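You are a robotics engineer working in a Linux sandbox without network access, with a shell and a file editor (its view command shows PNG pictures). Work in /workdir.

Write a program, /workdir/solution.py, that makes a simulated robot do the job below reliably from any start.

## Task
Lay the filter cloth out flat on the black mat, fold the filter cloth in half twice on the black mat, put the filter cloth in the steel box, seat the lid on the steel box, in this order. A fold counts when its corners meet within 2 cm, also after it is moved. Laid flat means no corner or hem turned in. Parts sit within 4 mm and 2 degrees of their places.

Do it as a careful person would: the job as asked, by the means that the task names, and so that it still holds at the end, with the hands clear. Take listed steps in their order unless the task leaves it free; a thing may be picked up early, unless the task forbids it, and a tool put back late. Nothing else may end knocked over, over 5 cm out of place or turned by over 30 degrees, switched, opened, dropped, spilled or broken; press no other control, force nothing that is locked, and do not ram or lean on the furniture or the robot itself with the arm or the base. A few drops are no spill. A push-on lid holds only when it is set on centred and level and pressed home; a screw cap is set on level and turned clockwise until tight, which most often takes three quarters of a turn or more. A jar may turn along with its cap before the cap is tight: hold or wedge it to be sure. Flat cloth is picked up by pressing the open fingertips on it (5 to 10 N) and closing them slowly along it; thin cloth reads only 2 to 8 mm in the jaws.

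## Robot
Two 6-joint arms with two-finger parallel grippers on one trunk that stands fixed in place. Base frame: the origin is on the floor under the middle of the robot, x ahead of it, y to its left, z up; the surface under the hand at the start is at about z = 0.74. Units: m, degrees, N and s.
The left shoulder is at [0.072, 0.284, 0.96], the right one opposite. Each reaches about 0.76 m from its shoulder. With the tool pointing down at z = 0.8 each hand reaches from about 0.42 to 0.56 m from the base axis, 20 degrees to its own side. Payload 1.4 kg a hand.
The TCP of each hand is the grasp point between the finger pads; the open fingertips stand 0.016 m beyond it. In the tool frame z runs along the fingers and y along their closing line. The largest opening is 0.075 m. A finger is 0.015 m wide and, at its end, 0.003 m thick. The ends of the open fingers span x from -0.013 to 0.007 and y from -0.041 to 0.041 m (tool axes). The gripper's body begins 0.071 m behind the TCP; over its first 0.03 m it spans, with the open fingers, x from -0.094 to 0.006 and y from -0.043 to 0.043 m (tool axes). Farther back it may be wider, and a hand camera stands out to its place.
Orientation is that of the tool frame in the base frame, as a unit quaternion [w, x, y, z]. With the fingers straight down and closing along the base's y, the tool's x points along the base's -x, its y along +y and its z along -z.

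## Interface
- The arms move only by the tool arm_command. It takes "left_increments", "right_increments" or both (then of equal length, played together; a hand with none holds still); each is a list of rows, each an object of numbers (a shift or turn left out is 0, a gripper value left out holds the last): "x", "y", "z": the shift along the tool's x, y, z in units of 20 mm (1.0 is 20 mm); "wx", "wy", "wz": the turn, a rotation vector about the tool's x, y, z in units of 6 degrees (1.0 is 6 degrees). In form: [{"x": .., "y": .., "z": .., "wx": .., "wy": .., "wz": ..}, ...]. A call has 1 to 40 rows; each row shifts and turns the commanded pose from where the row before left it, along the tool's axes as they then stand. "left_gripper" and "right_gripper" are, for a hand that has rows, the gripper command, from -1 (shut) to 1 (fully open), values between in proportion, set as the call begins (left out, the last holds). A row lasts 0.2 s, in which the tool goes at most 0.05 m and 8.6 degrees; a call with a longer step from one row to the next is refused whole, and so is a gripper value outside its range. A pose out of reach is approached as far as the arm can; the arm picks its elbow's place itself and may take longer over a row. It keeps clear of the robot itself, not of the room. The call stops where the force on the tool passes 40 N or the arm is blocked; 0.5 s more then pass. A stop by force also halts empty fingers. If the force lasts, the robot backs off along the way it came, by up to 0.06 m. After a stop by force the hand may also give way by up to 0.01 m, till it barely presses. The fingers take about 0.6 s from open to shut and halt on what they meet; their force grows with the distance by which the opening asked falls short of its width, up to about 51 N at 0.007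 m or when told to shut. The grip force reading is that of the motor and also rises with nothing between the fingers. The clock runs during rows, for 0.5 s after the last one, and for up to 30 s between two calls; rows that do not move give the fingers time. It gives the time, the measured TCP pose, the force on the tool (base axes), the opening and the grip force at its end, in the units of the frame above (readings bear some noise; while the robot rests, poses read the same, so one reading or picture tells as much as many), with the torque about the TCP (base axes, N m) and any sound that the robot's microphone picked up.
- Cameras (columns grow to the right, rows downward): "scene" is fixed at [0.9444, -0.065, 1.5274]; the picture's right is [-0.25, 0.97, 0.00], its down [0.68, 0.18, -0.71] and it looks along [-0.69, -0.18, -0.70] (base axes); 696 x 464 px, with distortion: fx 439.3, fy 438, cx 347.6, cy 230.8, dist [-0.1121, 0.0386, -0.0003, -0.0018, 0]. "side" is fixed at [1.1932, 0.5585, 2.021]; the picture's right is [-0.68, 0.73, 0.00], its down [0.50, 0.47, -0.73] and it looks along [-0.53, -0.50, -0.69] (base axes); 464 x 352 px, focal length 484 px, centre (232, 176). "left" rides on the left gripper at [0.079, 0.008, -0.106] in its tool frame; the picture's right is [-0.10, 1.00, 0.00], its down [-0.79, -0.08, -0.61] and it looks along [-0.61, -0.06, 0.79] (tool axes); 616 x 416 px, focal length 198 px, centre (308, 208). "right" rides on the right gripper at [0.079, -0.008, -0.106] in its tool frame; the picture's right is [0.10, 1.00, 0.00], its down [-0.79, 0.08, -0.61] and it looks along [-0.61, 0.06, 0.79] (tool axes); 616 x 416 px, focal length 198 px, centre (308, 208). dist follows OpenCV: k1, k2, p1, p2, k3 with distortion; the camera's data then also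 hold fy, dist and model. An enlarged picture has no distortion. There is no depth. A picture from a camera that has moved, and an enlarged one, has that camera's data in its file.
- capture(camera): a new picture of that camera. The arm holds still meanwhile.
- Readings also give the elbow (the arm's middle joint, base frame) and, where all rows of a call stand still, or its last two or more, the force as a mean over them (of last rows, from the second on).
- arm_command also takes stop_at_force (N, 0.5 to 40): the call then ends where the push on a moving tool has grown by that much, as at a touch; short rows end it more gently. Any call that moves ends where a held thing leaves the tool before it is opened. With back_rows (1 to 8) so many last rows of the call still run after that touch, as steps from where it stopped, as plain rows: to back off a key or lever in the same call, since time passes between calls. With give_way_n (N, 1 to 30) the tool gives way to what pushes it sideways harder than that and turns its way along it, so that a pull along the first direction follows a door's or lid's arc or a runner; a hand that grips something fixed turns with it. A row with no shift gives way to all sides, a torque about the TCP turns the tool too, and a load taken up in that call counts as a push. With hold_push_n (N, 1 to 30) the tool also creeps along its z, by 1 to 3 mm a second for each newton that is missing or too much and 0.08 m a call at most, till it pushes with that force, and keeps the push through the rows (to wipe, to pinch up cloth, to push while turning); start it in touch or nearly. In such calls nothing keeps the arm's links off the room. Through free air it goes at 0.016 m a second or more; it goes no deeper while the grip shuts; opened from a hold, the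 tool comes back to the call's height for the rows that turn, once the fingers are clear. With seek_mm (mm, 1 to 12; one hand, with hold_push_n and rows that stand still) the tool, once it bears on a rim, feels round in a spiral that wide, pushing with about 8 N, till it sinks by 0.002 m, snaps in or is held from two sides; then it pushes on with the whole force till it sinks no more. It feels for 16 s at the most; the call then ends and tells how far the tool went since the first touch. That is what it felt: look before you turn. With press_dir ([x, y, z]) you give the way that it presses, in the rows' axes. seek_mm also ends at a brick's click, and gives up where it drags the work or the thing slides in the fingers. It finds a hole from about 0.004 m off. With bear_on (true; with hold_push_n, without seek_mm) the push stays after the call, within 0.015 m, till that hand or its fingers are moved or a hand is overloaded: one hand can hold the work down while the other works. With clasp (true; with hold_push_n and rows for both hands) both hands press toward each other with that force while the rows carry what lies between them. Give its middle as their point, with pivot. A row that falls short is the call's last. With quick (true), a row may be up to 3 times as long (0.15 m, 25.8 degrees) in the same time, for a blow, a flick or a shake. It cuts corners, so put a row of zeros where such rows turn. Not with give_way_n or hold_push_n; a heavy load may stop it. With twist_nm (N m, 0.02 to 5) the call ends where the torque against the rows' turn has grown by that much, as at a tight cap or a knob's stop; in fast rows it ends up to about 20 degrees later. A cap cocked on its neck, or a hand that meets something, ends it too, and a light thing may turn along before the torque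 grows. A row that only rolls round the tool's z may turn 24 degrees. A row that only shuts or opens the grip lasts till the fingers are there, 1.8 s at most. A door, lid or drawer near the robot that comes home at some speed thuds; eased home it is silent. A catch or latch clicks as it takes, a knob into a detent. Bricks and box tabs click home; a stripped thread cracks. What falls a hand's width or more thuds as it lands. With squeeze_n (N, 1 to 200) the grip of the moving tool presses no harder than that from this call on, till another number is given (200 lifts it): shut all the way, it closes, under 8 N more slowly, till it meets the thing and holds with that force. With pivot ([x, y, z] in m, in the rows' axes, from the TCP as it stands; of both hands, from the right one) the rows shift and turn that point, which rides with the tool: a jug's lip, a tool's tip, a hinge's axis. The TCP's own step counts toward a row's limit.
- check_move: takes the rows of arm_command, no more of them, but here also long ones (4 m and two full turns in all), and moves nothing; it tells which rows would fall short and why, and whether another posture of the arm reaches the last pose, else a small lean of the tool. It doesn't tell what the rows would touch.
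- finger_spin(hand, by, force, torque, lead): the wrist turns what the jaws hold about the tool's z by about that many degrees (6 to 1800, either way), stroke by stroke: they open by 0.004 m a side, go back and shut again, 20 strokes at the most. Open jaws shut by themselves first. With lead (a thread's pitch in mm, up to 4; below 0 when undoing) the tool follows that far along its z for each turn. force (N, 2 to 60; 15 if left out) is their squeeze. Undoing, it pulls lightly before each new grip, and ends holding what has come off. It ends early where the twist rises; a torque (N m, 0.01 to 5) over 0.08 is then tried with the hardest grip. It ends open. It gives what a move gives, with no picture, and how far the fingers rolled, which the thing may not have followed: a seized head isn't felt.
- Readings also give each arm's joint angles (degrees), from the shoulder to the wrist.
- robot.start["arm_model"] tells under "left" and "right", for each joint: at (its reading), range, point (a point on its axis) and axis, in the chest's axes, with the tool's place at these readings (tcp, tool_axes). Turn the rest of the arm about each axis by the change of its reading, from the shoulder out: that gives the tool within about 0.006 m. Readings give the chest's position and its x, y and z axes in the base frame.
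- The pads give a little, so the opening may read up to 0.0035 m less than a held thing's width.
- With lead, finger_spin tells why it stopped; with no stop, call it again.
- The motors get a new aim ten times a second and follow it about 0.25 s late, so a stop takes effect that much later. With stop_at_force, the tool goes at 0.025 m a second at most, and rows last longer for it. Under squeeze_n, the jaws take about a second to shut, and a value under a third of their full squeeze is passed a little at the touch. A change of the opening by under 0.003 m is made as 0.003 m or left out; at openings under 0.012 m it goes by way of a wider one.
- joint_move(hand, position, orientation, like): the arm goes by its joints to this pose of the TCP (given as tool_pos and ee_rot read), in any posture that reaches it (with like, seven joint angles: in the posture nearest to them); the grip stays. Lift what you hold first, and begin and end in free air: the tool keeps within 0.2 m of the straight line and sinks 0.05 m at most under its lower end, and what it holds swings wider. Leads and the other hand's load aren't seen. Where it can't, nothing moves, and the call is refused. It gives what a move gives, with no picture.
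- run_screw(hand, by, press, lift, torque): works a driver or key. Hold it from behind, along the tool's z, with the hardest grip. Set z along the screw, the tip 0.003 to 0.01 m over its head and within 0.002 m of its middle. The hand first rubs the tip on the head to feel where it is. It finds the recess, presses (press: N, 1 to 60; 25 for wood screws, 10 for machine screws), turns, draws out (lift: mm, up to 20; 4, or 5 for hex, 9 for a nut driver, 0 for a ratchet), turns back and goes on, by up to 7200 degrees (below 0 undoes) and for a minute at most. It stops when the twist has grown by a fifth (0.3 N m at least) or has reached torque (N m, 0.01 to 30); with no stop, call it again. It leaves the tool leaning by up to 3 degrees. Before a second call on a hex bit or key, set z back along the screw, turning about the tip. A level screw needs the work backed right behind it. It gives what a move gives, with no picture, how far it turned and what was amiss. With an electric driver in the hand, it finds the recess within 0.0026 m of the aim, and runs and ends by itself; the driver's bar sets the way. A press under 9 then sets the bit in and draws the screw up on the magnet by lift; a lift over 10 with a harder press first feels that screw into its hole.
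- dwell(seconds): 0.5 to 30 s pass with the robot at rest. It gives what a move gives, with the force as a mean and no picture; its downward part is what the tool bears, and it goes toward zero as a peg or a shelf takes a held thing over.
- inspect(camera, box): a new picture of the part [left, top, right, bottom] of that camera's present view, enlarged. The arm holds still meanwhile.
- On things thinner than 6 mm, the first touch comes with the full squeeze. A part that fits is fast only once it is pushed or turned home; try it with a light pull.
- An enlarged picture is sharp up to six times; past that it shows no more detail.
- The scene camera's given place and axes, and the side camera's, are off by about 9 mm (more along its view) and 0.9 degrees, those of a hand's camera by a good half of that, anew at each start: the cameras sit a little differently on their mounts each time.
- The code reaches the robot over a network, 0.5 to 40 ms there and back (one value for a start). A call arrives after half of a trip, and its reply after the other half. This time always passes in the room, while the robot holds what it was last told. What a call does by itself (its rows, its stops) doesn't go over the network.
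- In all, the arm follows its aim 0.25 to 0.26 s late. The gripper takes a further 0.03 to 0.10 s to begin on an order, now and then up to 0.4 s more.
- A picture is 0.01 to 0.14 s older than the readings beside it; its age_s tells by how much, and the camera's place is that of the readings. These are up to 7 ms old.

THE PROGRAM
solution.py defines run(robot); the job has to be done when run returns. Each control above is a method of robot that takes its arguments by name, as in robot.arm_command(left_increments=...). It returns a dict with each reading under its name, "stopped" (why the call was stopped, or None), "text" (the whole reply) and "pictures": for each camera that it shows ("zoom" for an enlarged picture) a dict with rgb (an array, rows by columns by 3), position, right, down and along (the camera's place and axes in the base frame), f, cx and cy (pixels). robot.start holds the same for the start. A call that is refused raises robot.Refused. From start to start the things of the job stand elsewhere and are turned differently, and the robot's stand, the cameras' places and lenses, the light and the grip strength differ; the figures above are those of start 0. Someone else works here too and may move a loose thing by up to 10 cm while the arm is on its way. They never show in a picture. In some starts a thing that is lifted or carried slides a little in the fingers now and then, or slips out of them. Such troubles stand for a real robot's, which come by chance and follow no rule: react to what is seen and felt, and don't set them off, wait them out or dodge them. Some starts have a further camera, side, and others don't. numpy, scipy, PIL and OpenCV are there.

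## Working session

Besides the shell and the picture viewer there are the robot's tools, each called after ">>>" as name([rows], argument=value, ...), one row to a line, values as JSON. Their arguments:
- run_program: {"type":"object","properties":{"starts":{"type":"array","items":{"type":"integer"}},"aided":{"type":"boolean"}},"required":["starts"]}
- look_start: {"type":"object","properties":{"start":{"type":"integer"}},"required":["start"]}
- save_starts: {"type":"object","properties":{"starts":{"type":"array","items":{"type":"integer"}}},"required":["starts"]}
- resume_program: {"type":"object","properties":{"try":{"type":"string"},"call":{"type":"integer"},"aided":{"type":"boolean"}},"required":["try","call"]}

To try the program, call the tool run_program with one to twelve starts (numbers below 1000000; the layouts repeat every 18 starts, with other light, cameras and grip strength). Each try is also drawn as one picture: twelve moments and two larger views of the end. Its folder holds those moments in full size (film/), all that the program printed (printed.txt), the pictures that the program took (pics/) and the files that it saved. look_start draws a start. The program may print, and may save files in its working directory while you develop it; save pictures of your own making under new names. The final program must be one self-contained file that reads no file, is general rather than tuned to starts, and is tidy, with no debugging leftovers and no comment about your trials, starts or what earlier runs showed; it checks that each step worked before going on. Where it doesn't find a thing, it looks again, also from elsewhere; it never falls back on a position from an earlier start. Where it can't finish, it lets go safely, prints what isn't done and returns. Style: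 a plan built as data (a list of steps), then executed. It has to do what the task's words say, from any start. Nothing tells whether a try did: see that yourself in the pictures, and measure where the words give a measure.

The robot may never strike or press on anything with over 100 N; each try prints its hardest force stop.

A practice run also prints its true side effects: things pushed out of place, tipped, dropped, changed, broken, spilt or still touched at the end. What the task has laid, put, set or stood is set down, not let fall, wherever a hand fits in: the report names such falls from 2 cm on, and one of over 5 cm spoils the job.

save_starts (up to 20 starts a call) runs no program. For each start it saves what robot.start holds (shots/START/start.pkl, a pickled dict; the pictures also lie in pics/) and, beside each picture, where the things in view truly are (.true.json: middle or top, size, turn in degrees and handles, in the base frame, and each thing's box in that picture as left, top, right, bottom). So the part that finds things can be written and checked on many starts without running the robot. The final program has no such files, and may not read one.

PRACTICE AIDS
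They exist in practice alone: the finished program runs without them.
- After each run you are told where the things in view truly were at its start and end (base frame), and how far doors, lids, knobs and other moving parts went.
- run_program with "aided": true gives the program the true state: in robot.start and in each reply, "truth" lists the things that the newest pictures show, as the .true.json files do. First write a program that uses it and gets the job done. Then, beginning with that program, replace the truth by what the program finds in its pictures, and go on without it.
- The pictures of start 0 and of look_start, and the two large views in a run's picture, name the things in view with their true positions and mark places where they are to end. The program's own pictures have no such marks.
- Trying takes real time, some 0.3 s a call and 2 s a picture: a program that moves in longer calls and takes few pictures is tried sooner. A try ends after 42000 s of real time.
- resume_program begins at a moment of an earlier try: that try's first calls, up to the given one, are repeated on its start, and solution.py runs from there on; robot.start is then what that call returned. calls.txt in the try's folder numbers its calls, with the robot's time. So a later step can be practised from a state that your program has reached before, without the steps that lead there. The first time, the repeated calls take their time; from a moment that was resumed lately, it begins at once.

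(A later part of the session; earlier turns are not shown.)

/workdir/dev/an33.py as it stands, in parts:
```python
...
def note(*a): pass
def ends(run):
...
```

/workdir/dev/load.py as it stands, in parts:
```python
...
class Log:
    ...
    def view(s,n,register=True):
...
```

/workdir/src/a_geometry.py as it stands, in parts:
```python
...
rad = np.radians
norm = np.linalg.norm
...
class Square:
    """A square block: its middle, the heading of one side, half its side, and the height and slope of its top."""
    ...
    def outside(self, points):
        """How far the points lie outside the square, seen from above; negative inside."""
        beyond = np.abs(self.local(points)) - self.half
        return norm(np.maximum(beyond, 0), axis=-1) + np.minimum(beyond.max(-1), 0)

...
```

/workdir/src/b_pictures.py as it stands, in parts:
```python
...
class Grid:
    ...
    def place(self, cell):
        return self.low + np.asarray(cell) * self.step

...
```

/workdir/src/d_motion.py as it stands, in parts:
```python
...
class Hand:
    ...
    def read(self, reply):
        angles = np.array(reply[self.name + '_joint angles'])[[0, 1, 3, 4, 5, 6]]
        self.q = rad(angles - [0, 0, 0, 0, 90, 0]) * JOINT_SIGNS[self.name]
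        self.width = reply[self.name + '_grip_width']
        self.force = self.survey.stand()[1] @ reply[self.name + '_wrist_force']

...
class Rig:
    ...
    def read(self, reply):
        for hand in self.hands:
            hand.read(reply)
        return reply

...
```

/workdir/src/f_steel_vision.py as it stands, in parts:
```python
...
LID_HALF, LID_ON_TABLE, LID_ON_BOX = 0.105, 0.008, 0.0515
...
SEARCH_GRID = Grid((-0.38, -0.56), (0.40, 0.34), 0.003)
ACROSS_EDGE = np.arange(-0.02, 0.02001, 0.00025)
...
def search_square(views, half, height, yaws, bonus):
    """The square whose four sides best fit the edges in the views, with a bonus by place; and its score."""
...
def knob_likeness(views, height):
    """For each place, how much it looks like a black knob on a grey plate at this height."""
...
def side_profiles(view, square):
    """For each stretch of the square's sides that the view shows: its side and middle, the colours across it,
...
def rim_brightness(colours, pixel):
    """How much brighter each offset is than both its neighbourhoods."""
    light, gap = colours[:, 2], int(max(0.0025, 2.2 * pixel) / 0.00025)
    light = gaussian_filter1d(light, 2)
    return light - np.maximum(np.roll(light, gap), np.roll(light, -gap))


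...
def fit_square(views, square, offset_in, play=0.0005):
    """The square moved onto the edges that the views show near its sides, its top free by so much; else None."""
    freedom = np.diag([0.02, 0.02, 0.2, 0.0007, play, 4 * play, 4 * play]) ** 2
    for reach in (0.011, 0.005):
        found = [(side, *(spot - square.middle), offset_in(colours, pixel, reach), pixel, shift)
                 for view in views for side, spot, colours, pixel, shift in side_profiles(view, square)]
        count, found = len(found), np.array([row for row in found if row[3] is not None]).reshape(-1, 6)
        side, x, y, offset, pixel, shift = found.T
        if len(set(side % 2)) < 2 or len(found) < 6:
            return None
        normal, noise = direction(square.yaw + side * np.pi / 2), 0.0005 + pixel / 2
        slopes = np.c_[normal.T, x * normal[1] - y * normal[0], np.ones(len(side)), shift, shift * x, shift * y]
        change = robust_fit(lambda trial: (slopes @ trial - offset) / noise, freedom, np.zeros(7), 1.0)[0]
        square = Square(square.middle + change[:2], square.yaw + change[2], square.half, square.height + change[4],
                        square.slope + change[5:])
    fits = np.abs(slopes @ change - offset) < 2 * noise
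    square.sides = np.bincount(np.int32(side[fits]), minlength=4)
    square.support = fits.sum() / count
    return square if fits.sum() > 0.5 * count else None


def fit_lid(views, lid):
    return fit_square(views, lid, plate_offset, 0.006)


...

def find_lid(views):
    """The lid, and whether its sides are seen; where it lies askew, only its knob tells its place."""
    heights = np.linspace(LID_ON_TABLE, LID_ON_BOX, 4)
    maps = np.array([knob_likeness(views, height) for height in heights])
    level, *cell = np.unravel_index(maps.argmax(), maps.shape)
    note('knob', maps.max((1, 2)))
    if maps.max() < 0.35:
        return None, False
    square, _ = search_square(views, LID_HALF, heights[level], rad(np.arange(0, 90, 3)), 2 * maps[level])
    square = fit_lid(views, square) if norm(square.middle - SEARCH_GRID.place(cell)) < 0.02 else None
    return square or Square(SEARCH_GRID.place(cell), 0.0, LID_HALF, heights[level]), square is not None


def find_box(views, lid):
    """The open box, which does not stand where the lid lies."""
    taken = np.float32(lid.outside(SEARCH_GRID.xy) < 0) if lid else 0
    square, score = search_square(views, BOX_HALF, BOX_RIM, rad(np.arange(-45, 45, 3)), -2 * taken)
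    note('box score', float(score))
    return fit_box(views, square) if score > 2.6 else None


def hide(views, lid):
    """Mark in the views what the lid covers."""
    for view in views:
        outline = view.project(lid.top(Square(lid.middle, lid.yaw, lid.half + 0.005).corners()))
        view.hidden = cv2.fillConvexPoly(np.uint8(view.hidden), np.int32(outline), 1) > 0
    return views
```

```bash
cd /workdir; cp -r src /tmp/src_bak_$(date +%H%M); grep -h -e "^SCOOP_DEPTH" -e "^SCOOP_MARGIN" runs/012_start1/*.py runs/016_start17/*.py 2>/dev/null; ls runs/012_start1 | head; python3 - <<'E'
import re
p='/workdir/src/f_steel_vision.py'; s=open(p).read()
a=s.index('def find_lid'); b=s.index('def find_box')
s=s[:a]+'''def find_lid(views):
    """The lid on the table or on the box; where it lies askew, a square of no size under its knob."""
    heights = np.linspace(LID_ON_TABLE, LID_ON_BOX, 7)
    maps = np.array([knob_likeness(views, height) for height in heights])
    note('knob', maps.max((1, 2)))
    if maps.max() < 0.35:
        return None
    level, *cell = np.argwhere(maps > 0.9 * maps.max()).T
    knob = SEARCH_GRID.place(np.median(cell, 1))
    near = 2.0 * (norm(SEARCH_GRID.xy - knob, axis=-1) < 0.025)
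    found = [search_square(views, LID_HALF, height, rad(np.arange(0, 90, 3)), near) for height in heights[[0, -1]]]
    fits = [fit_lid(views, square) for square, _ in sorted(found, key=lambda pair: -pair[1])]
    return next((lid for lid in fits if lid and norm(lid.middle - knob) < 0.02),
                Square(knob, 0.0, 0.0, heights[level].mean()))


'''+s[b:]
s=s.replace('''    square.sides = np.bincount(np.int32(side[fits]), minlength=4)
    square.support = fits.sum() / count
    return square if fits.sum() > 0.5 * count else None''','''    return square if fits.sum() > 0.5 * count else None''')
s=s.replace("taken = np.float32(lid.outside(SEARCH_GRID.xy) < 0) if lid else 0","taken = np.float32(norm(SEARCH_GRID.xy - lid.middle, axis=-1) < LID_HALF) if lid else 0")
s=s.replace('''def hide(views, lid):''','''def rim_shows(view, lid):
    """Whether a view from above shows the box's bright rim outside some side of the lid."""
    ridges = [[], [], [], []]
    for side, _, colours, pixel, _ in side_profiles(view, lid):
        grey = colours[:, 0] - colours[:, 1] - view.white[0] < 0.13
        ridges[side].append((rim_brightness(colours, pixel) * grey * (np.abs(ACROSS_EDGE - 0.01) < 0.0075)).max())
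    note('   ridges', *[float(np.median(side)) if len(side) > 2 else None for side in ridges])
    return any(len(side) > 2 and np.median(side) > 0.25 for side in ridges)


def hide(views, lid):''')
open(p,'w').write(s)
E
cat > dev/an35.py <<'E'
exec(open('/workdir/dev/an33.py').read().split("if __name__")[0])
for name,V,L,B in list(ends('017'))[::2]:
    t=time.time(); S=find_lid(V); 
    print(name,'true z',round(L.height*1e3),None if S is None else (((S.middle-L.middle)*1e3).round(),round((S.height-L.height)*1e3),S.half),round(time.time()-t,1))
E
python3 dev/an35.py
```

```text
SCOOP_MARGIN = 0.007
SCOOP_MARGIN = 0.006
SCOOP_DEPTH = {1: 0.026, 2: 0.026, 4: 0.03}
calls.txt
film
film.png
log.pkl
notes.txt
pics
printed.txt
solution.py
0:61 true z 52 (array([ 1., -1.]), 0, 0.105) 1.9
0:164 true z 58 (array([ 0., -1.]), 0, 0.105) 2.0
1:52 true z 54 (array([ 1., -0.]), 0, 0.105) 2.1
1:120 true z 52 (array([ 0., -1.]), 0, 0.105) 2.0
1:193 true z 52 (array([ 0., -0.]), 0, 0.105) 1.8
11:100 true z 52 (array([-0., -0.]), 0, 0.105) 1.9
11:171 true z 52 (array([-0., -1.]), 0, 0.105) 1.9
12:110 true z 54 (array([ 1., -1.]), 0, 0.105) 2.0
12:185 true z 54 (array([ 0., -1.]), 0, 0.105) 1.9
14:97 true z 52 (array([ 1., -0.]), -1, 0.105) 1.9
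14:167 true z 52 (array([ 0., -1.]), -1, 0.105) 1.8
16:53 true z 52 (array([-0., -0.]), 1, 0.105) 1.9
16:127 true z 54 (array([0., 0.]), 1, 0.105) 1.8
16:202 true z 52 (array([ 1., -1.]), 1, 0.105) 2.1
2:126 true z 52 (array([-0., -1.]), 1, 0.105) 2.0
2:202 true z 58 (array([-1., -1.]), 0, 0.105) 1.9
3:88 true z 54 (array([-1., -1.]), 0, 0.105) 1.8
3:164 true z 52 (array([-0., -1.]), 0, 0.105) 1.9
4:55 true z 52 (array([-0., -0.]), 1, 0.105) 1.9
4:132 true z 54 (array([-0., -0.]), 0, 0.105) 2.1
4:204 true z 52 (array([ 0., -1.]), 1, 0.105) 2.1
6:93 true z 52 (array([ 0., -1.]), 0, 0.105) 1.9
6:164 true z 52 (array([ 0., -1.]), 0, 0.105) 1.9
8:98 true z 52 (array([ 0., -1.]), 0, 0.105) 1.9
8:169 true z 52 (array([ 0., -1.]), 0, 0.105) 1.9
9:61 true z 54 (array([-1., -0.]), -1, 0.105) 1.9
9:129 true z 52 (array([-1., -1.]), 0, 0.105) 2.0
9:202 true z 52 (array([-1., -0.]), 0, 0.105) 2.4
```

```bash
cd /workdir; ls -la src; grep -n -e "SCOOP_DEPTH" -e "def fold_route" -A1 runs/012_start1/solution.py | head -30; sed -n '/^def fold_route/,/^def plan_fold/p' runs/012_start1/solution.py
```

```text
total 124
drwxr-xr-x 2 agent agent  4096 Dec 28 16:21 .
drwxr-xr-x 8 agent agent  4096 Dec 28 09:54 ..
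-rw-r--r-- 1 agent agent  5315 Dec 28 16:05 a_geometry.py
-rw-r--r-- 1 agent agent  8768 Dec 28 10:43 b_pictures.py
-rw-r--r-- 1 agent agent  8526 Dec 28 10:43 c_survey.py
-rw-r--r-- 1 agent agent 18983 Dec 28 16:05 d_motion.py
-rw-r--r-- 1 agent agent  2103 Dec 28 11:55 e_setup.py
-rw-r--r-- 1 agent agent  7394 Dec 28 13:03 f_cloth_vision.py
-rw-r--r-- 1 agent agent  8876 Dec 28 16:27 f_steel_vision.py
-rw-r--r-- 1 agent agent 10059 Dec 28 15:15 g_cloth_hands.py
-rw-r--r-- 1 agent agent 12713 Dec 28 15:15 h_cloth_steps.py
-rw-r--r-- 1 agent agent  3821 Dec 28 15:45 i_box.py
-rw-r--r-- 1 agent agent  5910 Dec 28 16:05 j_lid.py
1370:def fold_route(scoop, other, goal, lowest):
1371-    """Joint angles that carry a scooped corner over onto the goal, and how badly the arm manages that."""
def fold_route(scoop, other, goal, lowest):
    """Joint angles that carry a scooped corner over onto the goal, and how badly the arm manages that."""
    hand, hem = scoop.hand, scoop.hem(other.xy - scoop.xy)
    along, inset = direction(hem), scoop.pinch - scoop.xy
    start, end = scoop.pinch, goal + 2 * (inset @ along) * along - inset
    route, strain = [scoop.q], 0.0
    for share, rise in FOLD_ARC:
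        tip = at(start + share * (end - start) - 0.003 * along, lowest + rise * norm(end - start))
        over = np.pi - 2 * np.arctan2(rise, share)
        axes = scoop.carrying(hem, 0, over, np.pi / 2 - over * 140 / 180)
        route.append(hand.reach(tip, axes, route[-1], np.r_[along, 0]))
        place, actual = hand.pose(route[-1])
        strain = max(strain, norm(place - tip) / 0.002 + norm((axes.T - actual.T) @ np.r_[along, 0]) / 0.3)
    return route[1:], strain


def plan_fold(rig, corners, goals, layers):
```

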